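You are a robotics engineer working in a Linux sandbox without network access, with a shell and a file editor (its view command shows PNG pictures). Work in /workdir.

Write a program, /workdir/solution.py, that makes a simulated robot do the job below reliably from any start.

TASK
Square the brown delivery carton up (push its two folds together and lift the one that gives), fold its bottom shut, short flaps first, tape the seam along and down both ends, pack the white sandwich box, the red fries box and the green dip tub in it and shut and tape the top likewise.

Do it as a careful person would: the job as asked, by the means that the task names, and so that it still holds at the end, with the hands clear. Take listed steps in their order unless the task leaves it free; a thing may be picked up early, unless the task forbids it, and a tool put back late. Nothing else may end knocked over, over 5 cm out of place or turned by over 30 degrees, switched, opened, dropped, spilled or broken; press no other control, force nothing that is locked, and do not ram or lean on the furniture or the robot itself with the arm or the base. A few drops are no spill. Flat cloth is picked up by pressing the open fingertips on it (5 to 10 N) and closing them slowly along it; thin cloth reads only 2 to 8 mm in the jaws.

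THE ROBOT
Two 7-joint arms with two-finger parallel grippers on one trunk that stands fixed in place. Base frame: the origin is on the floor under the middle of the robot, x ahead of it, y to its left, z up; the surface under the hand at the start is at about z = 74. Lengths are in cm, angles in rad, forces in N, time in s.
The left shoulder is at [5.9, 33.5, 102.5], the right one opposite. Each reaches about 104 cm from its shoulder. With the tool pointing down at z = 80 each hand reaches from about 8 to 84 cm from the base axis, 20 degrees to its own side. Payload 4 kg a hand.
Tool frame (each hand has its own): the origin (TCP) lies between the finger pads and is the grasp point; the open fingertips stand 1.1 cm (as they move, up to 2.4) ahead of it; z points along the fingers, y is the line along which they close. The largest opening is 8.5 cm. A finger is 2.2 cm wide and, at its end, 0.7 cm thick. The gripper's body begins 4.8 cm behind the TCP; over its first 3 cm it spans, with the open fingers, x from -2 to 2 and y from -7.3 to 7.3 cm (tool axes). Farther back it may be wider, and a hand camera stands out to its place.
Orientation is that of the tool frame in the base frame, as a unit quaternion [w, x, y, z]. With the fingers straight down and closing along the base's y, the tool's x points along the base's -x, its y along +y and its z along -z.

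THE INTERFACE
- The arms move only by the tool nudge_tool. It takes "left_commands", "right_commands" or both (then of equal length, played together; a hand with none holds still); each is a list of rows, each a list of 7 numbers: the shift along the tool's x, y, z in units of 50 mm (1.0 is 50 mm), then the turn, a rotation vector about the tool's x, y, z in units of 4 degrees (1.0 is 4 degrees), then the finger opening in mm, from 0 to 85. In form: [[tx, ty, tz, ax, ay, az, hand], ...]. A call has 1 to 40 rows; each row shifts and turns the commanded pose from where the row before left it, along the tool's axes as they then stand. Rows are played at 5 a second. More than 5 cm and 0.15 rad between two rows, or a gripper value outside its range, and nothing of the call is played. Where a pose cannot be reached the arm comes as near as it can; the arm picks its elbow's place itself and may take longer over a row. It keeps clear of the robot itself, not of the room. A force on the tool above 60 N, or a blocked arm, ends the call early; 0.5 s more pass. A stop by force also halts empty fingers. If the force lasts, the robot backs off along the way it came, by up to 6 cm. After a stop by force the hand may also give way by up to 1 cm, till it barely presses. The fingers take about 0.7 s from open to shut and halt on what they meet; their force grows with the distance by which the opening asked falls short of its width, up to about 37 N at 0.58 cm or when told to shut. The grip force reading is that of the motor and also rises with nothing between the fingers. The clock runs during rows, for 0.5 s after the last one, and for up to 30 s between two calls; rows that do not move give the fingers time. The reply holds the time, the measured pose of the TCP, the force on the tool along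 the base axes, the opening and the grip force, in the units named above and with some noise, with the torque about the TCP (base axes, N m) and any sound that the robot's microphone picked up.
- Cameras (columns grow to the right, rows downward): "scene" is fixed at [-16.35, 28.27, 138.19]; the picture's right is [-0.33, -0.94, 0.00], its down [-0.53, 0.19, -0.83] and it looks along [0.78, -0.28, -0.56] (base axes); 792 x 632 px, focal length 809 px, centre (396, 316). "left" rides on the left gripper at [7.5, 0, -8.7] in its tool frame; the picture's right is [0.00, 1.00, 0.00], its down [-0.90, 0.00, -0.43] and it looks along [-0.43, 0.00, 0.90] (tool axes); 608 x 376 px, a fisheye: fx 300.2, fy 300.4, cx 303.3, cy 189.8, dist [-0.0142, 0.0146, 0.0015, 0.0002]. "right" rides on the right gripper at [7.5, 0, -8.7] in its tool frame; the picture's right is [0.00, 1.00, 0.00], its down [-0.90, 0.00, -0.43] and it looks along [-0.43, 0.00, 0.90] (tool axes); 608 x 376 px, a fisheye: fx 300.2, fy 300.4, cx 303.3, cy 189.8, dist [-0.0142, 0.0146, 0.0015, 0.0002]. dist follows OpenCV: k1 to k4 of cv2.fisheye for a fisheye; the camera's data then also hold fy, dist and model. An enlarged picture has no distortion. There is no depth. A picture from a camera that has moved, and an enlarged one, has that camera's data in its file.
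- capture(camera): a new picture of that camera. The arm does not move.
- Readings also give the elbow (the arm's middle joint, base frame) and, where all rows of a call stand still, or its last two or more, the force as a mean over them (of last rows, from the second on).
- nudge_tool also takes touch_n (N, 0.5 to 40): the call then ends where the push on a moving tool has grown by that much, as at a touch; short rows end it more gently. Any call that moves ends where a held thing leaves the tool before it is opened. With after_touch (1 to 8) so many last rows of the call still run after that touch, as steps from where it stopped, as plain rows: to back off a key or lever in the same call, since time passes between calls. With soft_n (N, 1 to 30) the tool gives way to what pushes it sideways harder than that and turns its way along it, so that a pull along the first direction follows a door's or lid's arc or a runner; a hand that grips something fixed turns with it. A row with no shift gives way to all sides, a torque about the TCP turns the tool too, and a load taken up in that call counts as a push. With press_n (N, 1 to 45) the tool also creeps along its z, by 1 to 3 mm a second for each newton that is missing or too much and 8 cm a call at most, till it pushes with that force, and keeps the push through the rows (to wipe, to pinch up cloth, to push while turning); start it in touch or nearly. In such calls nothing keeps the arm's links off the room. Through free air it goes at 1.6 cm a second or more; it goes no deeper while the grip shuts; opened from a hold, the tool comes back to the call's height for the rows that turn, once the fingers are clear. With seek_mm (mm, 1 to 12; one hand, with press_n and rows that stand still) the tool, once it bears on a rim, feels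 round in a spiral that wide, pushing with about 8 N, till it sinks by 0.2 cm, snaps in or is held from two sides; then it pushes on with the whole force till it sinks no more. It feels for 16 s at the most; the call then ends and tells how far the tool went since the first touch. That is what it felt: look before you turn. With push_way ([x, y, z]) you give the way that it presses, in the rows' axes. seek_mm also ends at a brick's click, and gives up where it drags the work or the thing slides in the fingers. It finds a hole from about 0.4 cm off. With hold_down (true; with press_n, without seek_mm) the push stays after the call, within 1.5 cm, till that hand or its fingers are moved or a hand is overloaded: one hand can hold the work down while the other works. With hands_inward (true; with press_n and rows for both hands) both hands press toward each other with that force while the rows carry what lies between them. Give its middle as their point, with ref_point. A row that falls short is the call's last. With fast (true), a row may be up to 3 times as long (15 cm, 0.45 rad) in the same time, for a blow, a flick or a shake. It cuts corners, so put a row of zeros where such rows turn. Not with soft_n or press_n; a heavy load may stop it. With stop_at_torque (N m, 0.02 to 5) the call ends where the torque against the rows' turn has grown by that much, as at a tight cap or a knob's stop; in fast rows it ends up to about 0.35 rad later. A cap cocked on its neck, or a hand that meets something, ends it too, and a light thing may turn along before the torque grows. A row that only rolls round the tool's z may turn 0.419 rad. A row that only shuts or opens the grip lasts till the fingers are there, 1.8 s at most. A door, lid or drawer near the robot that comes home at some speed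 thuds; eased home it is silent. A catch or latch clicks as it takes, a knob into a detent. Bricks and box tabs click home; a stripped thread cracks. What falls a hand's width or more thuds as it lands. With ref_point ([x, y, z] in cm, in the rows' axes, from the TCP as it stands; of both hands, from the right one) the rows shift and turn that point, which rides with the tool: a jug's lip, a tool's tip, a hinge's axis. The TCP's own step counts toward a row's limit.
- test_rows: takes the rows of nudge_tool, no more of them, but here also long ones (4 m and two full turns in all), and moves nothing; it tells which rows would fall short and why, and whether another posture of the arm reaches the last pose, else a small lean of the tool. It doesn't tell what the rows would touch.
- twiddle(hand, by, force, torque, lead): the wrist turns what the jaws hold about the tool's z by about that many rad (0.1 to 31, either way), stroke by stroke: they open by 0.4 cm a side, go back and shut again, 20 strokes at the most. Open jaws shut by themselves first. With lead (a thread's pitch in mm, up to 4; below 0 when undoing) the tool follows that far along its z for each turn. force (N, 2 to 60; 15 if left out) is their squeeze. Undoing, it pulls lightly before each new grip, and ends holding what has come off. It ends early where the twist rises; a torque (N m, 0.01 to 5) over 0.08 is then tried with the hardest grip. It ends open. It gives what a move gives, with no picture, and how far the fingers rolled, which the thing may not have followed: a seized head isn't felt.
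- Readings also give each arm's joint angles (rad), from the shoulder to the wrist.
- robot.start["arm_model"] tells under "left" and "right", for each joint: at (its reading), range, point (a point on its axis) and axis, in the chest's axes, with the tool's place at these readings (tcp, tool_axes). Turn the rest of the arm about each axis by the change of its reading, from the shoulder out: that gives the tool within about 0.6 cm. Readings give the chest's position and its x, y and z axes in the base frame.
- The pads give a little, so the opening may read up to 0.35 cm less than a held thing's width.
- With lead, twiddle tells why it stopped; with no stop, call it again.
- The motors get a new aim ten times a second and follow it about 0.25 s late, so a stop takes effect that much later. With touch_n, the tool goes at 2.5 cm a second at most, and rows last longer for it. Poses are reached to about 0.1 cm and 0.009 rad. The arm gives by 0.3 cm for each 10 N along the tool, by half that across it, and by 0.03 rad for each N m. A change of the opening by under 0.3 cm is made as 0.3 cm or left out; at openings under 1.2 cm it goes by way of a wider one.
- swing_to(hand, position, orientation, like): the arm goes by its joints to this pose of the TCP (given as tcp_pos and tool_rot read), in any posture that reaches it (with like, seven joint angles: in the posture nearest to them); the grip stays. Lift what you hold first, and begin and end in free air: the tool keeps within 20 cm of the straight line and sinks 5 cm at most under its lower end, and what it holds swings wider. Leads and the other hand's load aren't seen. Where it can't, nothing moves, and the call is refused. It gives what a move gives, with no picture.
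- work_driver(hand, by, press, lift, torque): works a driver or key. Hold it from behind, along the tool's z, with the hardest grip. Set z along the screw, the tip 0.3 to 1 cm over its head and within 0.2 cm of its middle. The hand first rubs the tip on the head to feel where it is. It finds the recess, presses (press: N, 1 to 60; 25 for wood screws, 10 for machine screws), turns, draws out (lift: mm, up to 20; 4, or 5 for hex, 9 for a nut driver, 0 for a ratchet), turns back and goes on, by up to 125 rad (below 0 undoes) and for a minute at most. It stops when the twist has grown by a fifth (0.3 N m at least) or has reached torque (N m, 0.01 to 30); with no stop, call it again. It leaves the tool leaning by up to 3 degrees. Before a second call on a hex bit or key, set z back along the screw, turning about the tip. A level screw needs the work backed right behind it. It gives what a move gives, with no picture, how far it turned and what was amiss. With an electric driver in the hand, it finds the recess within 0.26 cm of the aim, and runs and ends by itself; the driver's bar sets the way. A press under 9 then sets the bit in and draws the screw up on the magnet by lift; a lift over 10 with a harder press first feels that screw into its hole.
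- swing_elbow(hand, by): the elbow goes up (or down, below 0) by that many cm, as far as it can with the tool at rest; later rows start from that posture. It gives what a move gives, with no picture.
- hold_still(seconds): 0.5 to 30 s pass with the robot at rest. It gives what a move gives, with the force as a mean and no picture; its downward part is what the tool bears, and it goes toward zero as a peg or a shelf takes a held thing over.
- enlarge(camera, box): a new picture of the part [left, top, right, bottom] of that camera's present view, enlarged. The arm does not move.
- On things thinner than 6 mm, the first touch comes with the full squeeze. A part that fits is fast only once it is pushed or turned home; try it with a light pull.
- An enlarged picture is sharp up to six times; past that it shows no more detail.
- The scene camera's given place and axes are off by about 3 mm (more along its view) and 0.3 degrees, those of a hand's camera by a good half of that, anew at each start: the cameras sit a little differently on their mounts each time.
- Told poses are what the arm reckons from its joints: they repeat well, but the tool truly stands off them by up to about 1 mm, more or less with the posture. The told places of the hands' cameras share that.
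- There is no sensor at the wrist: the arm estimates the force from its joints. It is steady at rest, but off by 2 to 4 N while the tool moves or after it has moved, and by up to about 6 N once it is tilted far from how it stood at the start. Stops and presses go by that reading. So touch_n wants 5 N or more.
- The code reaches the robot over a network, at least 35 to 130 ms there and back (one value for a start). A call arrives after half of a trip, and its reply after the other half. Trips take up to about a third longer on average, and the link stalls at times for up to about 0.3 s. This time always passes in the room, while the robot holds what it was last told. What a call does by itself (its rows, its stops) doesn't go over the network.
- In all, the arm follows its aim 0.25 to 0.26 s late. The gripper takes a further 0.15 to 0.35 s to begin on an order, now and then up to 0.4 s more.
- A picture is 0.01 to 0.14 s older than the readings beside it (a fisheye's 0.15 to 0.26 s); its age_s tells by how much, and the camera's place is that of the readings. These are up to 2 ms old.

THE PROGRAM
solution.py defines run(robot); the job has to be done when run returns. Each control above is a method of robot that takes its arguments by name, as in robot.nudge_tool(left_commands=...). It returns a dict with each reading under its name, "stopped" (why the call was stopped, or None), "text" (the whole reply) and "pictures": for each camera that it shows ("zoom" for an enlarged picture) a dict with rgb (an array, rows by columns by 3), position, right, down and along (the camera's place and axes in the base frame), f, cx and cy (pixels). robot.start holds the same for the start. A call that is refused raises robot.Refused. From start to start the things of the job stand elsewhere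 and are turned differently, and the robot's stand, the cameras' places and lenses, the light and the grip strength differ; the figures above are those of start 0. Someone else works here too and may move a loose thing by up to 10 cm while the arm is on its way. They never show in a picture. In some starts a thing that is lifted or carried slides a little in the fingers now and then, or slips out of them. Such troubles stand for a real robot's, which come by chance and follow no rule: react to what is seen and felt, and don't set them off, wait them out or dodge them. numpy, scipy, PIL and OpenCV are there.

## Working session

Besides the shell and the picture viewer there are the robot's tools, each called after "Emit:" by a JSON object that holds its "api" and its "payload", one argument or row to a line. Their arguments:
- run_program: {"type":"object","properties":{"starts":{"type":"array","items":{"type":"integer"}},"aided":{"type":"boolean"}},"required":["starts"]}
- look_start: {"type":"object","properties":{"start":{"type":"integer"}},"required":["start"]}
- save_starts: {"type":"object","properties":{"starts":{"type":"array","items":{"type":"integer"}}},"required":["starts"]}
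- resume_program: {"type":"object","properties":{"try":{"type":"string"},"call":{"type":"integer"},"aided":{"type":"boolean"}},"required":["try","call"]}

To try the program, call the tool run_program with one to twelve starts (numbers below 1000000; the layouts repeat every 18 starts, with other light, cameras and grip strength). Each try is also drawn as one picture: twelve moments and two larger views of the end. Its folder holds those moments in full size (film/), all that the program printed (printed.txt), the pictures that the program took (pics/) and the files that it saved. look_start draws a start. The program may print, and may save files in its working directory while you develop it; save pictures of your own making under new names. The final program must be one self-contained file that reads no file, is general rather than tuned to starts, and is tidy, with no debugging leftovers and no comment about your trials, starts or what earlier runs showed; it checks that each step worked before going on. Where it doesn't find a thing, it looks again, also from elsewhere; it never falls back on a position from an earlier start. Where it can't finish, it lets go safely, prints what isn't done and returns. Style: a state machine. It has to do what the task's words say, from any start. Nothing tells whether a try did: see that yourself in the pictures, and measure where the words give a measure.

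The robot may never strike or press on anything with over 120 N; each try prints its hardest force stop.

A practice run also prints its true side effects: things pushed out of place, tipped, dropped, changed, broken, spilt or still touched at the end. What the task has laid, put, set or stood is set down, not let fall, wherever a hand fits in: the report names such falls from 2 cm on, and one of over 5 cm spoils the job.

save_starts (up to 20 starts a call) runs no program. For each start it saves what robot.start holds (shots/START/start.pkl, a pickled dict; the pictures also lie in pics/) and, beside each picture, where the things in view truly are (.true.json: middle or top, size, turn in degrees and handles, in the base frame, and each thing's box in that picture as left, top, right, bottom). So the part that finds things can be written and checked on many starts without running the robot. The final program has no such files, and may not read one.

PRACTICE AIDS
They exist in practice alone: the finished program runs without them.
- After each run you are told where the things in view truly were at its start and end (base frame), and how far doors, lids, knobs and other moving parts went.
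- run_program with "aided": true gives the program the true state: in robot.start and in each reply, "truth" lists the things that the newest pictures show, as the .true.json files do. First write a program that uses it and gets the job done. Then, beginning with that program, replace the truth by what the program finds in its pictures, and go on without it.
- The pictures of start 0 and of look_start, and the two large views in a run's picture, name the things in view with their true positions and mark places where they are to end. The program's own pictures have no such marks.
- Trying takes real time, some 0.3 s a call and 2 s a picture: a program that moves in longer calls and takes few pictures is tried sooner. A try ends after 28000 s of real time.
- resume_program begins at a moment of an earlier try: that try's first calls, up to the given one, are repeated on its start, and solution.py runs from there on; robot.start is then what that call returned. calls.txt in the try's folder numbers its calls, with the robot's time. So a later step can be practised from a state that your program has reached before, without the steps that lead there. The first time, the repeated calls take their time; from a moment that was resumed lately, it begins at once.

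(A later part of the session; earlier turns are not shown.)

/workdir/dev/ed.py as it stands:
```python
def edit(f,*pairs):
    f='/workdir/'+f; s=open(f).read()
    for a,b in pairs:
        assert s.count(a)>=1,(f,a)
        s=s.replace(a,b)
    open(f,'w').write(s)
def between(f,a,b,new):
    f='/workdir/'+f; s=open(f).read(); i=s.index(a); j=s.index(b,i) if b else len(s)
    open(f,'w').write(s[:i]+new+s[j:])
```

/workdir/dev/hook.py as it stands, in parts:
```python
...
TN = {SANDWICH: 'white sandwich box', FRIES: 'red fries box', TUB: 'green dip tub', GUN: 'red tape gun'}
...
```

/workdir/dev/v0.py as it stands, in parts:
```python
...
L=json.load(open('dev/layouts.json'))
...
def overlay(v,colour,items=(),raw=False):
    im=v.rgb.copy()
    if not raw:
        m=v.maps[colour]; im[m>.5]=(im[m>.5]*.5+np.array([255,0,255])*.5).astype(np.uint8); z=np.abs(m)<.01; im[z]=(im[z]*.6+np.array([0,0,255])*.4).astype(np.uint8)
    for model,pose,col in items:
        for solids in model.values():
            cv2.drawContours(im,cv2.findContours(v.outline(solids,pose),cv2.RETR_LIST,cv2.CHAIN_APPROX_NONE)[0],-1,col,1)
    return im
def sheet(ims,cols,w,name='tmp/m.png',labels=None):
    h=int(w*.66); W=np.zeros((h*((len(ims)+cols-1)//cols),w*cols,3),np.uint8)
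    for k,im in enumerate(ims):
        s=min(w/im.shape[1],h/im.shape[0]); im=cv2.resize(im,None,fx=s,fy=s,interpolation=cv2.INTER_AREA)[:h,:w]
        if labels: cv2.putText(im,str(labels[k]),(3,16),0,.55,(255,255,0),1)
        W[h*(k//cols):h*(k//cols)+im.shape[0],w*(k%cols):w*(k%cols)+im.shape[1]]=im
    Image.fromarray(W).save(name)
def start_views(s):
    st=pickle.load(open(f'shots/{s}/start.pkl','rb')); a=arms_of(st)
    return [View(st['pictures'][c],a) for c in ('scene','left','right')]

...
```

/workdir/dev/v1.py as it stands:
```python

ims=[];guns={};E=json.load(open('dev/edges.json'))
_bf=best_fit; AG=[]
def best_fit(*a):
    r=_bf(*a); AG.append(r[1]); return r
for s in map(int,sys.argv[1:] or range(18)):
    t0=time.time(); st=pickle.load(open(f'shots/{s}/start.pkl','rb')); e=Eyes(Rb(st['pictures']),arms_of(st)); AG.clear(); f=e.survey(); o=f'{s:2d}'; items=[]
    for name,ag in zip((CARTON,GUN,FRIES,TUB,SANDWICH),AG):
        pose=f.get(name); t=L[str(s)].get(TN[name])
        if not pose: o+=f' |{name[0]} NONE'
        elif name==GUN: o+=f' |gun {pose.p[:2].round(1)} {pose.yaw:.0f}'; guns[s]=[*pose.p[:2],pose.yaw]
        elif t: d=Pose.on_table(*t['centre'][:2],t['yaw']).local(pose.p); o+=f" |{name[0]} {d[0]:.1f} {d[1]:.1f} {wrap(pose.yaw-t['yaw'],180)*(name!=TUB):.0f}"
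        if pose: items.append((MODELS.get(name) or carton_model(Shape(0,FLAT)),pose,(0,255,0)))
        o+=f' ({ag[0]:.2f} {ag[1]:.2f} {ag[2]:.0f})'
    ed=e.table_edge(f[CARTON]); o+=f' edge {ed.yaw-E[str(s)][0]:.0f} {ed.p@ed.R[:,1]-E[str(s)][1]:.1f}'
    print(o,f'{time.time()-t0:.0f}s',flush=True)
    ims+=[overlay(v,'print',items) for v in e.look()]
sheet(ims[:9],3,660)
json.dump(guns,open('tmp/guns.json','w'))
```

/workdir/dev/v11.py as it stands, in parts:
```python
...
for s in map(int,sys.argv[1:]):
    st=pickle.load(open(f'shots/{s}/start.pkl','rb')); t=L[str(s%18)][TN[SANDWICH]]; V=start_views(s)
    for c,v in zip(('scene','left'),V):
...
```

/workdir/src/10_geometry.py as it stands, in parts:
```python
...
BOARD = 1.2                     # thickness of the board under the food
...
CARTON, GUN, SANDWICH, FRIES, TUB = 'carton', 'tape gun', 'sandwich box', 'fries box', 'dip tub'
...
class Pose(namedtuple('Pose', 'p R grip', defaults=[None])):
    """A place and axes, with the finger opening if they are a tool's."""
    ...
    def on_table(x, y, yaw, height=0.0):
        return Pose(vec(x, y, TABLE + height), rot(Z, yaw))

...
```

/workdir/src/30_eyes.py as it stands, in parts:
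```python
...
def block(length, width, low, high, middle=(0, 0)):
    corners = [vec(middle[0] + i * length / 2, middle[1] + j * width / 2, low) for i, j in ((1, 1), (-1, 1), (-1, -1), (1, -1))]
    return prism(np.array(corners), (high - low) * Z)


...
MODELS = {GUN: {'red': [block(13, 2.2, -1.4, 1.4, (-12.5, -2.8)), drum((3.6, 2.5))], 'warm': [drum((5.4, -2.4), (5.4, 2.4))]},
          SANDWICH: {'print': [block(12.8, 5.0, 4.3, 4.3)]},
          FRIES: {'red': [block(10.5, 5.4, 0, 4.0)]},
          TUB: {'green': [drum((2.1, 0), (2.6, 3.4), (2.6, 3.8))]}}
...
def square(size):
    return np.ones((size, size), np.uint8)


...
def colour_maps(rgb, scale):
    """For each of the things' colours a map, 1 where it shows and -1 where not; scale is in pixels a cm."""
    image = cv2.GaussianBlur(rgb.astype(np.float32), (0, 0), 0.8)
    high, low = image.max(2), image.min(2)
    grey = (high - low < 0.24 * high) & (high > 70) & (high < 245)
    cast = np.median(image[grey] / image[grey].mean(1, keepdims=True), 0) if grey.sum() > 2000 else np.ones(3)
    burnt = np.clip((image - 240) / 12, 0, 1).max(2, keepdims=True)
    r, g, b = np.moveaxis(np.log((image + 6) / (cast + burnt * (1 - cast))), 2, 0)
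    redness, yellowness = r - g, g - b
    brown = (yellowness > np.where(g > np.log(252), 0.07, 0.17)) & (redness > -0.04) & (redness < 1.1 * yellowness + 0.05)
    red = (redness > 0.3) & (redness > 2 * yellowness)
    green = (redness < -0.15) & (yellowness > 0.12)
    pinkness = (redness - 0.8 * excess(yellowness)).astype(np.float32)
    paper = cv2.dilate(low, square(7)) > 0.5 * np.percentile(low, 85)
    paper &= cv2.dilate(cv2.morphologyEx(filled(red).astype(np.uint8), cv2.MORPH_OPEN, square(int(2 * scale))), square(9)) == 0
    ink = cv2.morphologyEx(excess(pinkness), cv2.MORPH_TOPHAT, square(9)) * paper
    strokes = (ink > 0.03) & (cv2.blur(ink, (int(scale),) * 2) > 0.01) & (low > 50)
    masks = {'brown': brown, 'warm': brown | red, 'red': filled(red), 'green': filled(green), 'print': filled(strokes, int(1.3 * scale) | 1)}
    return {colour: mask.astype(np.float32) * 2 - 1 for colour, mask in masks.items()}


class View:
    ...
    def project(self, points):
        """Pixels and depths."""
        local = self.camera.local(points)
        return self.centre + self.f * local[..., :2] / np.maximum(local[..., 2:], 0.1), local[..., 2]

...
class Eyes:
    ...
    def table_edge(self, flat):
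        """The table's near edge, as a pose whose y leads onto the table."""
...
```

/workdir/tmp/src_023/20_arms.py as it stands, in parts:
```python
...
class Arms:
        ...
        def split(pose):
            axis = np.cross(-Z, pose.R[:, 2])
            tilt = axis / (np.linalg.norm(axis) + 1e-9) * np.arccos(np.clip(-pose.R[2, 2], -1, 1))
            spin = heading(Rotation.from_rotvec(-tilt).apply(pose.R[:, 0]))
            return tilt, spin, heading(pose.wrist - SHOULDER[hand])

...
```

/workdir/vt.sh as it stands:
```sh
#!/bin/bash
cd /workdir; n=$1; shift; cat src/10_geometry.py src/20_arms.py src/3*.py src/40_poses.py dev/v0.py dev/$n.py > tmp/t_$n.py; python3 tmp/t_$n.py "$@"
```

View /workdir/tmp/m.png

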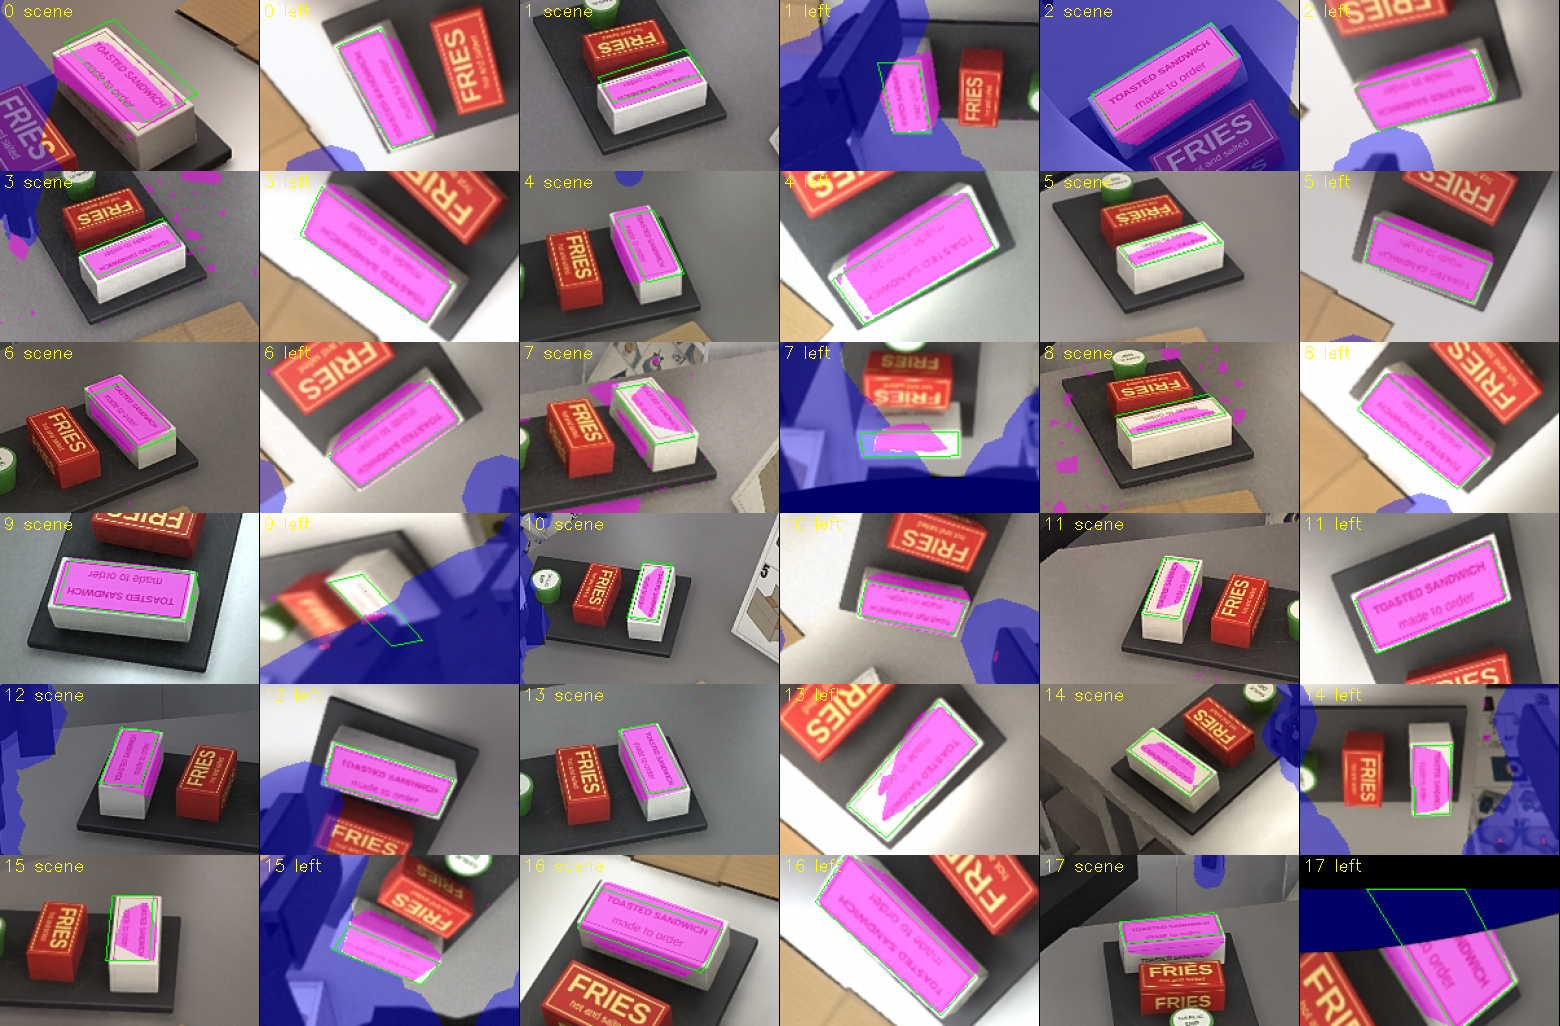

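```bash
cd /workdir && python3 - <<'P'
import sys; sys.path.insert(0,'/workdir/dev')
from ed import *
edit('src/30_eyes.py',("""square(9)) * paper
    strokes = (ink > 0.03) & (cv2.blur(ink, (int(scale),) * 2) > 0.01) & (low > 50)""","""square(9)) * paper * high
    strokes = (ink > 5) & (cv2.blur(ink, (int(scale),) * 2) > 1.8)"""),
("{'print': [block(12.8, 5.0, 4.3, 4.3)]}","{'print': [np.vstack([block(12.8, 5.0, 4.3, 4.3), block(9, 5.4, 2.4, 2.6)])]}"))
edit('dev/v1.py',("L[str(s)]","L[str(s%18)]"),("E[str(s)]","E[str(s%18)]"),("ed=e.table_edge(f[CARTON]);","ed=e.table_edge(f.get(CARTON) or Pose.on_table(50,0,-60));"))
P
(./vt.sh v1 $(seq 0 17) > tmp/a.txt &  cp dev/v1.py dev/v1b.py; ./vt.sh v1b $(seq 100 117) > tmp/b.txt; wait); cat tmp/a.txt tmp/b.txt | sed -E 's/ \((0\.[89][0-9]|1\.00) (0\.[89][0-9]|1\.00) [0-9]+\)//g'; ./vt.sh v10
```

```text
 0 |c 0.2 0.2 0 |gun [ 92.3 -27.7] 29 (0.76 0.92 3128) |f -0.1 -0.3 2 |d -0.1 -0.3 0 |s -0.0 -0.1 4 (0.71 0.99 8010) edge 0 -0.3 5s
 1 |c 0.1 0.1 -0 |gun [ 70.1 -66.1] 18 |f 0.1 0.0 -1 |d 0.0 -0.1 -0 |s 0.3 -0.5 -2 edge -0 0.1 5s
 2 |c 0.2 0.0 -1 |gun [100.  -31.6] 48 (0.71 1.00 1685) |f 0.1 -0.1 1 |d 0.0 -0.2 0 |s 0.1 -0.3 0 edge -1 0.5 6s
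 3 |c 0.4 0.2 -1 |t NONE (0.65 0.54 6970) |f -0.0 0.0 -1 |d -0.1 0.2 -0 |s -0.0 -0.1 -0 edge 0 -0.3 5s
 4 |c 0.2 -0.0 0 |gun [ 94.2 -36.6] 45 |f -0.0 -0.3 -0 |d 0.5 -0.3 -0 |s -0.1 -0.3 -0 edge 0 -0.1 5s
 5 |c 0.1 0.1 0 |gun [ 95.7 -37.9] 101 |f -0.0 0.2 0 |d -0.1 0.2 0 |s NONE (0.55 1.00 5176) edge 0 -0.1 5s
 6 |c -0.2 0.4 -1 |gun [ 92.2 -31. ] 46 |f -0.2 0.2 0 |d -0.2 0.1 -0 |s -0.1 0.2 -3 edge 0 0.1 5s
 7 |c 0.3 0.1 -0 |gun [ 70.7 -64.2] -17 (0.77 0.99 3917) |f 0.1 0.1 1 |d 0.2 0.1 0 |s 1.9 1.1 20 (0.79 0.91 1617) edge -0 0.1 6s
 8 |c 0.2 0.0 -0 |gun [ 91.2 -35. ] 53 |f 0.0 0.0 -3 |d -0.0 -0.5 -0 |s -0.0 -0.2 1 edge -0 0.2 5s
 9 |c 0.0 0.1 0 |gun [ 67.5 -66. ] 12 |f 0.0 -0.1 -2 |d NONE (0.45 1.00 734) |s NONE (0.56 0.93 2173) edge 0 -0.2 5s
10 |c 0.4 0.0 -0 |gun [ 94.9 -37.1] 45 |f 0.1 0.1 3 |d 0.1 0.1 -0 |s 0.0 -0.0 0 edge -0 0.4 6s
11 |c 0.3 0.1 0 |gun [ 94.6 -34.2] 22 |f -0.1 0.1 0 |d -0.1 0.1 0 |s 0.0 0.0 -2 edge 0 -0.1 5s
12 |c 0.3 0.1 -0 |gun [ 66.1 -58.3] -2 |f -0.2 -0.1 0 |d -0.2 -0.3 -0 |s 0.0 -0.3 1 edge -0 0.2 5s
13 |c 0.1 0.2 0 |gun [ 95.1 -36.6] 39 |f 0.1 0.1 -0 |d 0.1 0.2 -0 |s -1.6 0.4 -3 (0.74 0.92 4265) edge 0 0.2 6s
14 |c -0.1 0.1 -0 |gun [ 71.1 -62.7] -1 |f -0.0 0.1 2 |d 0.1 -0.1 -0 |s NONE (0.53 1.00 2693) edge -0 0.0 5s
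15 |c 0.2 0.2 0 |gun [ 76.8 -58.3] -1 |f 0.2 0.1 2 |d 0.2 0.2 -0 |s 1.0 -0.1 -1 edge 0 -0.0 5s
16 |c 0.2 0.2 -0 |gun [ 95.4 -36.9] 41 |f 0.1 0.0 1 |d 0.0 -0.3 0 |s -0.1 -0.2 1 edge -0 0.2 6s
17 |c 0.2 0.0 -1 |gun [ 98.6 -35.6] 55 |f -0.2 -0.1 0 |d -0.1 -0.1 0 |s -0.1 0.7 -8 edge -1 0.6 5s
100 |c 0.4 -0.0 -0 |gun [ 95.2 -36.3] 44 |f 0.4 0.1 -1 |d 0.3 0.3 0 |s 0.4 0.2 1 edge -1 1.3 5s
101 |c 0.2 0.2 0 |gun [ 94.3 -34. ] 22 |f -0.2 0.1 0 |d -0.2 0.1 -0 |s -0.1 -0.1 -1 edge 0 -0.2 6s
102 |c 0.4 -0.1 -0 |gun [ 66.1 -57.9] -1 |f -0.8 0.1 2 |d -0.5 0.2 0 (0.79 0.97 1944) |s -0.0 -0.2 3 (0.78 1.00 5255) edge 1 0.2 5s
103 |c 0.2 0.0 0 |gun [ 95.1 -36.6] 42 |f 0.1 -0.2 1 |d 0.2 -0.2 -0 |s -0.1 0.0 -0 edge 0 -0.3 5s
104 |c -0.0 0.1 -1 |gun [ 71.  -63.1] -2 |f 0.0 0.1 4 |d NONE (0.64 1.00 1076) |s 35.2 42.1 62 edge -1 -0.1 7s
105 |c 0.2 0.2 -0 |gun [ 76.1 -58.4] 110 |f -0.0 0.2 -1 |d 0.0 0.1 -0 |s -0.0 -0.4 -4 edge -0 -0.3 4s
106 |c 0.1 0.2 0 |gun [ 94.9 -36.7] 44 |f -0.0 0.0 -1 |d -0.2 0.1 -0 |s -0.2 -0.1 -0 edge 0 0.1 4s
107 |c 0.0 0.1 -0 |gun [ 98.8 -34.8] 53 |f -0.2 0.3 -0 |d 0.1 0.1 0 |s NONE (0.42 0.95 4866) edge -0 0.3 5s
108 |c 0.3 0.2 -0 |gun [ 92.4 -27.5] 35 |f -0.1 0.2 -0 |d -0.0 0.5 -0 |s NONE (0.45 1.00 3535) edge -0 -0.3 5s
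109 |c -0.1 0.4 0 |gun [ 70.5 -66.1] 21 (0.72 1.00 4665) |f -0.0 -0.1 -0 |d -0.0 0.3 0 |s 0.1 -0.3 -2 edge 0 0.4 6s
110 |c 0.4 0.0 -1 |gun [ 99.8 -31.8] 51 |f 0.3 -0.1 1 |d 0.3 0.0 0 |s NONE (0.63 0.94 5550) edge 0 -0.3 6s
111 |c 0.2 0.2 -0 |t NONE (0.61 0.97 1041) |f -0.2 0.1 -1 |d 0.5 0.5 0 |s -0.2 0.0 1 edge 1 -0.4 6s
112 |c -0.2 0.2 0 |gun [ 94.8 -36.3] 43 |f -0.1 -0.2 1 |d -0.2 -0.1 -0 |s NONE (0.65 0.97 7168) edge 0 0.4 5s
113 |c 0.3 0.2 1 |gun [ 96.4 -38. ] 30 |f 0.2 0.3 1 |d -0.1 1.9 -0 (0.72 1.00 232) |s -0.0 -0.1 1 edge -0 0.5 6s
114 |c 0.2 0.3 -1 |gun [ 92.3 -31.8] 47 |f -0.1 -0.0 0 |d 0.0 -0.1 0 |s -0.1 -0.2 -0 edge -0 0.0 5s
115 |c -0.2 -0.2 0 |gun [ 70.3 -63.8] -14 |f -0.3 -0.0 0 |d -0.1 -0.1 -0 |s NONE (0.38 0.95 1082) edge -1 0.1 5s
116 |c 0.1 -0.2 -0 |gun [ 90.8 -34.7] 58 |f 0.1 -0.0 -0 |d 0.1 0.1 -0 |s 0.1 -0.3 -2 edge -0 -0.1 5s
117 |c -0.1 0.2 0 |gun [ 67.7 -66.5] 13 (0.76 1.00 4584) |f 0.4 -0.2 -1 |d NONE (0.43 1.00 763) |s 0.6 -0.3 -3 (0.77 0.95 3598) edge 0 -0.1 6s
runs/024_start1/look_0194_food.pkl [    0.97     1.   12985.  ] [    0.92     0.97 13531.2 ]
runs/024_start1/look_0212_food.pkl [    0.94     1.   13715.  ] [    0.86     0.96 16801.6 ]
runs/024_start10/look_0215_food.pkl [    0.94     1.   12606.  ] [    0.95     1.   16477.6 ]
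runs/024_start12/look_0217_food.pkl [    0.94     1.   12381.  ] [    0.9     1.  15779.8]
runs/024_start17/look_0209_food.pkl [    0.97     1.   13679.  ] [    0.96     1.   16971.2 ]
runs/024_start4/look_0197_food.pkl [    0.91     1.   13082.  ] [    0.92     0.96 17067.6 ]
runs/024_start5/look_0201_food.pkl [    0.96     1.   13927.  ] [    0.94     1.   17309.6 ]
```

```bash
cd /workdir && cat > dev/v12.py <<'E'
ims=[];lab=[]
for a in sys.argv[1:]:
    s,colour=a.split(':'); s=int(s); name={'print':SANDWICH,'green':TUB}[colour]
    t=L[str(s%18)][TN[name]]; V=start_views(s)
    for c,v in zip(('scene','left'),V):
        px=v.project(np.array(t['centre'])[None])[0][0].astype(int)
        for raw in (1,0):
            im=np.pad(overlay(v,colour,[(MODELS[name],Pose.on_table(*t['centre'][:2],t['yaw'],BOARD),(0,255,0))]*(1-raw),raw),((300,300),(300,300),(0,0))); x,y=np.clip(px+300,110,[im.shape[1]-110,im.shape[0]-110])
            ims.append(im[y-66:y+66,x-100:x+100]); lab.append(f'{s} {c}')
sheet(ims,8,195,labels=lab)
E
./vt.sh v12 104:print 107:print 108:print 115:print 110:print 5:print 14:print 9:print 9:green 104:green 117:green 113:green
```

```text
(no output)
```

View /workdir/tmp/m.png

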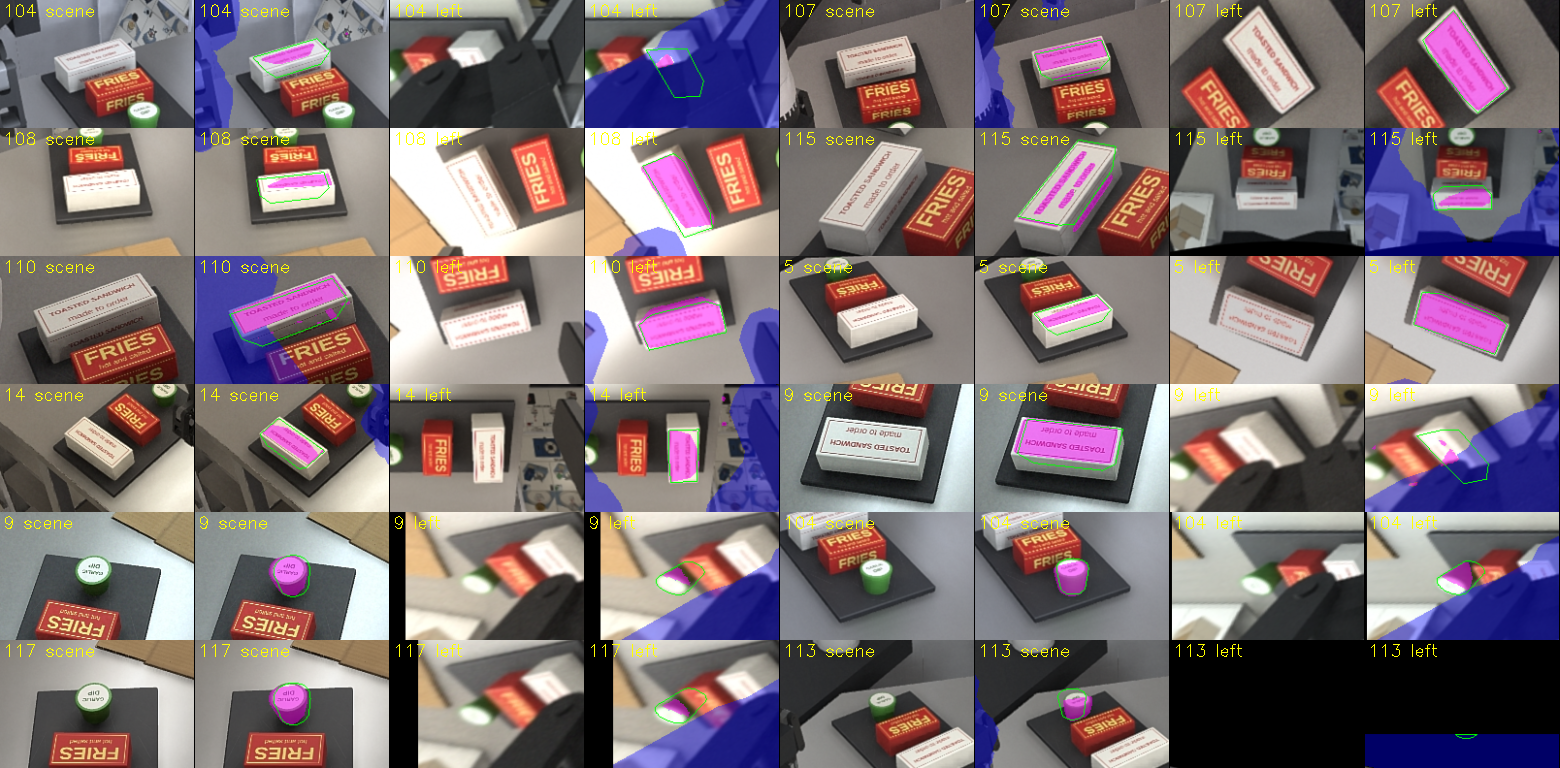

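```bash
cd /workdir && wc -l src/* && cat src/10_geometry.py src/20_arms.py
```

```text
  161 src/10_geometry.py
  300 src/20_arms.py
  279 src/30_eyes.py
  243 src/40_poses.py
  498 src/50_job.py
 1481 total
"""Square a flat carton, tape its bottom, turn it over, pack it and tape its top.

Lengths are in cm, angles in degrees, finger openings in mm. The carton's own axes are x along its
length (to the robot's right), y away from the robot and z up from the table.
"""
import re
from collections import Counter, namedtuple
from itertools import product

import cv2
import numpy as np
from scipy.spatial.transform import Rotation

X, Y, Z = np.eye(3)
HANDS = ('left', 'right')
SIDE = {'left': -1, 'right': 1}
SHOULDER = {'left': np.array([5.9, 33.5, 102.5]), 'right': np.array([5.9, -33.5, 102.5])}
TABLE = 74.0
WRIST = 31.0                    # from the TCP back to the wrist's centre
FOLDED, REACH = 27.0, 70.0      # least and most from the shoulder to the wrist's centre
LADEN = 66.0                    # the most at which the arm lifts the tape gun

HALF_LENGTH, HALF_WIDTH = 12.4, 8.9     # the carton, outside
HALF_WALL, FLAP = 5.05, 8.5
MIDDLE = (8.9, 13.6, 8.9, 5.3)  # height of the walls' middle after 0 to 3 quarter turns
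LYING, BOTTOM_UP, ON_ITS_SIDE, UPRIGHT = range(4)
FLOOR = 0.8                     # of the carton, inside
BOARD = 1.2                     # thickness of the board under the food
FLAT = 2                        # angle between the walls of the flat carton

CARTON, GUN, SANDWICH, FRIES, TUB = 'carton', 'tape gun', 'sandwich box', 'fries box', 'dip tub'
SIZE = {SANDWICH: (13.5, 5.6, 4.3), FRIES: (10.5, 5.4, 4.0), TUB: (5.2, 5.2, 3.8)}
STOWAGE = {SANDWICH: (-4.0, -4.0), FRIES: (3.8, 2.0), TUB: (8.3, 8.3)}    # x when lowered and when let go

# The tape gun as it lies: origin at the roll's middle, x from the handle to the nose, z up.
GUN_HEIGHT, HANDLE = 3.0, 2.2
GUN_GRIP = np.array([-9.3, -2.8, 0.0])
ROLLER = np.array([10.5, -6.0, 0.0])
TAIL = 5.2                      # how far the roller goes down the carton's ends


# The carton's quarter turns, the angle between its walls, and how far its upper flaps are folded in.
Shape = namedtuple('Shape', 'turns shear short near far', defaults=[90, 0, 0, 0])


class Trouble(Exception):
    """A step did not work."""


class Slip(Trouble):
    """A thing has left the fingers."""

    def __init__(self, thing, place):
        super().__init__(f'the {thing} slipped out of the fingers')
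        self.thing, self.place = thing, place


class OutOfReach(Trouble):
    """An arm fell short of its way."""


# ---------------------------------------------------------------------------------------- geometry

def vec(x, y, z):
    return np.array([x, y, z], float)


def unit(v):
    return v / np.linalg.norm(v)


def cos_sin(angle):
    return np.cos(np.radians(angle)), np.sin(np.radians(angle))


def heading(v):
    return np.degrees(np.arctan2(v[1], v[0]))


def wrap(angle, period=360):
    return (angle + period / 2) % period - period / 2


def rot(axis, angle):
    return Rotation.from_rotvec(unit(axis) * np.radians(angle)).as_matrix()


def turn_between(first, second):
    """Rotation vector (rad), in the axes of the first orientation, that leads to the second."""
    return Rotation.from_matrix(first.T @ second).as_rotvec()


def aimed(along, camera):
    """Tool axes with the fingers along one direction and the camera toward another."""
    z = unit(along)
    x = unit(camera - (camera @ z) * z)
    return np.column_stack([x, np.cross(z, x), z])


def excess(value):
    return np.maximum(value, 0)


def outside(points, half_x, half_y):
    """Distance of points, given in a rectangle's axes, from its outline; below 0 inside."""
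    dx, dy = np.abs(points[..., 0]) - half_x, np.abs(points[..., 1]) - half_y
    return np.hypot(excess(dx), excess(dy)) + np.minimum(np.maximum(dx, dy), 0)


class Pose(namedtuple('Pose', 'p R grip', defaults=[None])):
    """A place and axes, with the finger opening if they are a tool's."""

    @staticmethod
    def on_table(x, y, yaw, height=0.0):
        return Pose(vec(x, y, TABLE + height), rot(Z, yaw))

    @property
    def yaw(self):
        return heading(self.R[:, 0])

    @property
    def wrist(self):
        return self.p - WRIST * self.R[:, 2]

    def __matmul__(self, other):
        return Pose(self.point(other.p), self.R @ other.R, other.grip)

    def inverse(self):
        return Pose(-self.R.T @ self.p, self.R.T)

    def point(self, local):
        return self.p + np.asarray(local) @ self.R.T

    def local(self, point):
        return (point - self.p) @ self.R

    def moved(self, shift):
        return self._replace(p=self.p + shift)

    def opened(self, grip):
        return self._replace(grip=grip)

    def toward(self, other, share):
        turn = Rotation.from_rotvec(share * turn_between(self.R, other.R)).as_matrix()
        return Pose(self.p + share * (other.p - self.p), self.R @ turn, other.grip)

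    def gap(self, other):
        """Distance and angle to another pose."""
        return np.linalg.norm(other.p - self.p), np.degrees(np.linalg.norm(turn_between(self.R, other.R)))


def stretch(hand, pose):
    return np.linalg.norm(pose.wrist - SHOULDER[hand])


def within_reach(hand, pose, reach=REACH - 3):
    """The pose, drawn level toward the shoulder or away from it as far as the arm needs."""
    arm = pose.wrist - SHOULDER[hand]
    level = np.hypot(arm[0], arm[1])
    least, most = np.sqrt(np.maximum(np.array([FOLDED, reach]) ** 2 - arm[2] ** 2, [100, 900]))
    return pose.moved((np.clip(level, least, most) / level - 1) * vec(arm[0], arm[1], 0))
# -------------------------------------------------------------------------------------------- arms

def chain(*links):
    """Rows of centre and radius of the balls that cover rods, each given by its ends and its radius."""
    return np.array([[*centre, radius] for a, b, radius in links
                     for centre in np.linspace(a, b, 2 + int(1.3 * np.linalg.norm(b - a) / radius))])


def placed(balls, pose):
    return np.column_stack([pose.point(balls[:, :3]), balls[:, 3]])


def hand_balls(width):
    """The hand up to the wrist, in the tool's axes."""
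    links = [(-WRIST * Z, -12 * Z, 5.0), (vec(-3, 0, -10), vec(8, 0, -10), 3.0), (vec(5.5, -3, -16), vec(5.5, 3, -16), 3.2)]
    for side in (-1, 1):
        pad, knuckle = vec(0, side * (width / 2 + 0.6), -2), vec(0, side * (4.2 + 0.175 * width), -6)
        links += [(pad + 3.4 * Z, pad, 1.5), (pad - Z, knuckle, 2.2), (knuckle, -9 * Z, 2.6), (pad - Z, -8 * Z, 2.0)]
    return chain(*links)


def thing_balls(name):
    """A thing that is carried, in its own axes."""
    if name == GUN:
        return chain((vec(-18, -2.8, 0), vec(-6, -2.8, 0), 2.5), (0 * X, 0.1 * X, 7.0), (vec(6, -3, 0), ROLLER, 4.0))
    length, width, height = SIZE[name]
    end = vec(max(length / 2 - 2, 0.1), 0, 0)
    return chain((height / 2 * Z - end, height / 2 * Z + end, 4.0))


class Linkage:
    """The joints of one arm, after the model that the robot gives. It takes many postures at once."""

    def __init__(self, start, hand):
        model = {key: np.array(value, float) for key, value in start['arm_model'][hand].items()}
        chest = Pose(np.array(start['chest position'], float), np.array(start['chest axes'], float).T)
        self.hand, self.rest, self.ends = hand, model['at'], model['range'][:, 1] - 0.02
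        self.points, self.axes = chest.point(model['point']), model['axis'] @ chest.R.T
        self.tool = chest @ Pose(model['tcp'], Rotation.from_matrix(model['tool_axes'].T).as_matrix())

    def forward(self, joints):
        """The tool's places and axes, and a point on and the way of each joint's axis."""
        place, frame, points, axes = np.zeros((len(joints), 3)), np.tile(np.eye(3), (len(joints), 1, 1)), [], []
        for point, axis, angles in zip(self.points, self.axes, (joints - self.rest).T):
            points.append(place + frame @ point)
            axes.append(frame @ axis)
            frame = frame @ Rotation.from_rotvec(np.outer(angles, axis)).as_matrix()
            place = points[-1] - frame @ point
        return place + frame @ self.tool.p, frame @ self.tool.R, np.stack(points, 1), np.stack(axes, 1)

    def poses(self, joints):
        return [Pose(*pair) for pair in zip(*self.forward(joints)[:2])]

    def approach(self, joints, goal, rounds):
        """The nearest postures that reach the goal, and by how much they miss it."""
        for _ in range(rounds):
            place, frame, points, axes = self.forward(joints)
            miss = np.hstack([(goal.p - place) / 30, Rotation.from_matrix(goal.R @ frame.swapaxes(1, 2)).as_rotvec()])
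            rates = np.dstack([np.cross(axes, place[:, None] - points) / 30, axes])
            step = (rates @ np.linalg.solve(rates.swapaxes(1, 2) @ rates + 0.002 * np.eye(6), miss[..., None]))[..., 0]
            joints = np.clip(joints + step / np.maximum(2.5 * np.abs(step).max(1, keepdims=True), 1), -self.ends, self.ends)
        return joints, np.linalg.norm(miss, axis=1)

    def strain(self, joints, way):
        """How badly the postures suit a way: joints near their ends, a straight wrist, an elbow turned in."""
        worst = np.zeros(len(joints))
        for goal in way:
            joints, miss = self.approach(joints, goal, 3)
            tight = excess(np.array([0.6, 0.3, 0.6, 0.1, 0.7, 0.3, 0.6]) - self.ends + np.abs(joints)).sum(1)
            elbow = excess(joints[:, 2] - 0.2) + excess(-1.3 - joints[:, 2]) + 2 * excess(joints[:, 1] - 1.3)
            straight = excess(0.35 - np.abs(joints[:, 5]))
            worst = np.maximum(worst, 60 * excess(miss - 0.005) + 4 * tight + 0.8 * elbow + 5 * straight)
        return worst

    def best_posture(self, now, way):
        """The posture at the start of a way that suits it best, and its strain."""
        bearing = SIDE[self.hand] * np.radians(heading(way[0].wrist - SHOULDER[self.hand]))
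        seeds = [[bearing + 0.6 * elbow, 0.7, elbow, 1.6, roll, bend, spin] for elbow, roll, bend, spin in
                 product((-1.2, -0.6, 0, 0.6, 1.2), (-1, 1), (-0.9, 0.9), (-2, 0, 2))]
        joints, miss = self.approach(np.array([now, *seeds]), way[0], 25)
        joints = joints[(miss < miss.min() + 0.004)]
        strain = self.strain(joints, way) + 10 * excess(-joints[:, 3])
        best = np.argmin(strain + 0.06 * np.abs(joints - now).max(1))
        return joints[best], strain[best]

    def legs(self, start, end):
        """Postures that cut a swing into pieces in which the tool goes fairly straight."""
        places = self.forward(np.linspace(start, end, 9))[0]
        bow = np.linalg.norm(places - np.linspace(places[0], places[-1], 9), axis=1).max()
        if bow < 14 and places[:, 2].min() > places[[0, -1], 2].min() - 3:
            return [end]
        return self.legs(start, (start + end) / 2) + self.legs((start + end) / 2, end)


def in_steps(starts, ways, step, turn):
    """The hands' ways as rows of poses, the same number for each hand."""
    rows, last = [], starts
    for index in range(max(map(len, ways.values()))):
        goals = {hand: way[min(index, len(way) - 1)] for hand, way in ways.items()}
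        goals = {hand: goal.opened(last[hand].grip) if goal.grip is None else goal for hand, goal in goals.items()}
        need = max(max(np.array(last[hand].gap(goal)) / (step, turn)) for hand, goal in goals.items())
        count = max(1, int(np.ceil(need - 1e-6)))
        rows += [{hand: last[hand].toward(goal, k / count) for hand, goal in goals.items()} for k in range(1, count + 1)]
        last = goals
    return rows


def listed(way):
    return [way] if isinstance(way, Pose) else list(way)


class Arms:
    """Moves the hands through absolute poses and keeps the newest readings."""

    def __init__(self, robot, clearance):
        self.robot, self.clearance = robot, clearance
        self.reading = robot.start
        self.linkage = {hand: Linkage(robot.start, hand) for hand in HANDS}
        self.aim = {hand: self.pose(hand).opened(min(85.0, 10 * self.width(hand))) for hand in HANDS}
        self.carrying = dict.fromkeys(HANDS)
        self.held = dict.fromkeys(HANDS)    # the tool, in the axes of the thing that it carries
        self.heard = ''

    def pose(self, hand):
        w, x, y, z = self.reading[hand + '_tool_rot']
        return Pose(np.array(self.reading[hand + '_tcp_pos'], float), Rotation.from_quat([x, y, z, w]).as_matrix())

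    def joints(self, hand):
        return np.array(self.reading[hand + '_joint angles'], float)

    def force(self, hand):
        return np.array(self.reading[hand + '_ft_force'], float)

    def width(self, hand):
        return self.reading[hand + '_width']

    def lag(self, hand):
        """How far a load keeps the tool from its aim."""
        return self.pose(hand).p - self.aim[hand].p

    def spread(self, box):
        """How far the carton keeps the hands apart."""
        return (self.lag('right') - self.lag('left')) @ box.R[:, 0]

    def squeeze(self, box):
        """The mean force with which the hands push the carton's ends together."""
        return (self.force('right') - self.force('left')) @ box.R[:, 0] / 2

    def balls(self, hand):
        """Rows of centre and radius of balls that cover an arm."""
        tool, elbow = self.pose(hand), np.array(self.reading[hand + '_elbow'])
        return np.vstack([chain((SHOULDER[hand], elbow, 6.5), (elbow, tool.wrist, 6.0)), placed(hand_balls(self.width(hand)), tool)])

    def load(self, hand):
        """The same for what a hand carries, in the tool's axes."""
        return placed(thing_balls(self.carrying[hand]), self.held[hand].inverse()) if self.carrying[hand] else np.zeros((0, 4))

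    def settle(self, *hands):
        """Take the measured poses for the aims."""
        for hand in hands:
            self.aim[hand] = self.pose(hand).opened(self.aim[hand].grip)

    def wait(self, seconds):
        self.reading = self.robot.hold_still(seconds=seconds)

    def move(self, step=3.0, turn=8.0, hold=0, touch=None, **ways):
        """Lead hands through a pose or a list of poses each. Tells whether a touch ended the move."""
        rows = in_steps(self.aim, {hand: listed(way) for hand, way in ways.items()}, step, turn)
        rows += rows[-1:] * hold
        self.heard = ''
        while rows:
            if any(self.aim[hand].gap(goal)[0] > 4.9 or self.aim[hand].gap(goal)[1] > 8.5 for hand, goal in rows[0].items()):
                rows[:1] = in_steps(self.aim, {hand: [goal] for hand, goal in rows[0].items()}, step, turn)
            played, stop = self._play(rows[:40], touch)
            if stop and 'left the tool' not in stop:
                if touch and 'as was asked' in stop:
                    return True
                raise Trouble(f'an arm was stopped: {stop}')
            self._check_loads(stop)
            for hand, goal in rows[played - 1].items():
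                distance, angle = self.aim[hand].gap(goal)
                if not stop and (distance > 1.5 or angle > 6):
                    raise OutOfReach(f'the {hand} arm does not get there')
            rows = rows[played:]
        return False

    def shift(self, step=3.0, **shifts):
        self.move(step=step, **{hand: self.aim[hand].moved(shift) for hand, shift in shifts.items()})

    def set_fingers(self, hand, opening):
        self.move(hold=3, **{hand: self.aim[hand].opened(opening)})

    def travel(self, **ways):
        """Go through free air to the first pose of each way, into a posture that suits the rest of it."""
        arcs, swings = {}, {}
        for hand, way in ways.items():
            way, linkage, now = listed(way), self.linkage[hand], self.joints(hand)
            arc = self._arc(hand, way[0])
            strain = linkage.strain(now[None], self._dense(hand, self.aim[hand], arc + way[1:]))[0]
            posture, least = linkage.best_posture(now, self._dense(hand, way[0], way)) if strain > 0.5 else (None, 0)
            if strain < least + 0.7:
                arcs[hand] = arc
            else:
                swings[hand] = posture
        try:
            if arcs:
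                self.move(step=4.0, hold=2, **arcs)
        except OutOfReach:
            for hand in arcs:
                way = listed(ways[hand])
                swings[hand] = self.linkage[hand].best_posture(self.joints(hand), self._dense(hand, way[0], way))[0]
        for hand, posture in swings.items():
            self._swing(hand, posture, listed(ways[hand])[0])
        self.settle(*ways)

    @staticmethod
    def _dense(hand, start, way):
        return [row[hand] for row in in_steps({hand: start}, {hand: way}, 5.0, 12.0)]

    def _risk(self, hand, poses):
        """How near a hand and its load come to the things and to the other arm at these poses."""
        own, other = np.vstack([hand_balls(self.width(hand)), self.load(hand)]), HANDS[hand == 'left']
        balls = np.vstack([placed(own, pose) for pose in poses])
        others = np.vstack([self.balls(other), placed(self.load(other), self.pose(other))])
        apart = (np.linalg.norm(balls[:, None, :3] - others[:, :3], axis=2) - others[:, 3]).min(1)
        room = np.minimum(self.clearance(balls[:, :3]), apart) - balls[:, 3]
        return np.mean(excess(2.5 - room.reshape(len(poses), -1).min(1)) ** 2)

    def _arc(self, hand, goal):
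        """The way to the goal, bowed up or toward the shoulder as far as the things in between need."""
        start, shares = self.aim[hand], np.linspace(0, 1, 13)[1:]
        inward = unit((SHOULDER[hand] - (start.p + goal.p) / 2) * vec(1, 1, 0))
        bows = [(up, back) for up, back in product((0, 4, 9, 16), (0, 6, 14)) if up + back < 2 * max(start.gap(goal))] or [(0, 0)]

        def arc(up, back):
            way = [start.toward(goal, share).moved(min(1, 4 * share, 4 - 4 * share) * (up * Z + back * inward)) for share in shares]
            return [within_reach(hand, pose, REACH - 1) for pose in way[:-1]] + [goal]

        return arc(*min(bows, key=lambda bow: self._risk(hand, arc(*bow)) + 0.01 * sum(bow)))

    def _swing(self, hand, posture, goal):
        """Go by the joints, with the arm raised or turned aside as far as the things in between need."""
        linkage, now = self.linkage[hand], self.joints(hand)

        def corners(aside, up):
            detour = np.array([aside, -up, 0, 0, 0, 0, 0])
            return [now, now + detour + 0.1 * (posture - now), posture + detour - 0.1 * (posture - now), posture]

        def risk(detour):
            path = np.vstack([np.linspace(a, b, 12) for a, b in zip(corners(*detour), corners(*detour)[1:])])
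            return self._risk(hand, linkage.poses(path)) + 0.3 * np.abs(detour).sum() + 9 * excess(np.abs(path) - linkage.ends - 0.02).max()

        detour = min(product((0, -0.25, 0.25, -0.5), (0, 0.15, 0.3, 0.5)), key=risk)
        stations = corners(*detour) if any(detour) else [now, posture]
        legs = [leg for a, b in zip(stations, stations[1:]) for leg in linkage.legs(a, b)]
        for joints, tool in zip(legs, linkage.poses(np.array(legs))[:-1] + [goal]):
            self._leg(hand, joints, tool)
        self.move(hold=2, **{hand: self.aim[hand].opened(goal.grip)})

    def _leg(self, hand, joints, tool):
        """One swing, in halves if the robot finds no way."""
        x, y, z, w = Rotation.from_matrix(tool.R).as_quat()
        try:
            self.reading = self.robot.swing_to(hand=hand, position=tool.p.tolist(), orientation=[w, x, y, z], like=joints.tolist())
        except self.robot.Refused:
            middle = (self.joints(hand) + joints) / 2
            if np.abs(middle - joints).max() < 0.1:
                raise
            self._leg(hand, middle, self.linkage[hand].poses(middle[None])[0])
            self._leg(hand, joints, tool)
            return
        self.settle(hand)
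        self._check_loads(self.reading['stopped'])
        if self.pose(hand).gap(tool)[0] > 1.5:
            raise OutOfReach(f'the {hand} arm does not get there')

    def _check_loads(self, stop):
        for hand, thing in self.carrying.items():
            if thing and (self.width(hand) < 1.0 or stop and 'left the tool' in stop and hand in stop):
                self.carrying[hand] = None
                raise Slip(thing, self.pose(hand) @ self.held[hand].inverse())

    def _play(self, rows, touch):
        """One call. Tells how many rows were played, and why it was stopped."""
        order = {'touch_n': touch} if touch else {}
        for hand in rows[0]:
            commands = order[hand + '_commands'] = []
            for last, pose in zip([self.aim[hand]] + [row[hand] for row in rows], (row[hand] for row in rows)):
                turn = turn_between(last.R, pose.R) / np.radians(4)
                commands.append([*map(float, (*last.local(pose.p) / 5, *turn, pose.grip))])
        self.reading = self.robot.nudge_tool(**order)
        text, stop = self.reading['text'], self.reading['stopped']
        self.heard += ' '.join(line for line in text.splitlines() if line.startswith('heard'))
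        short = dict(re.findall(r'(left|right) hand out of reach.*?row (\d+)', text))
        played = min(map(int, [*short.values(), *re.findall(r'row (\d+)', stop or '')[:1], len(rows)]))
        self.aim.update(rows[played - 1])
        self.settle(*short)
        if stop:
            self.settle(*(HANDS if 'measured one' in stop else rows[0]))
        return played, stop
```

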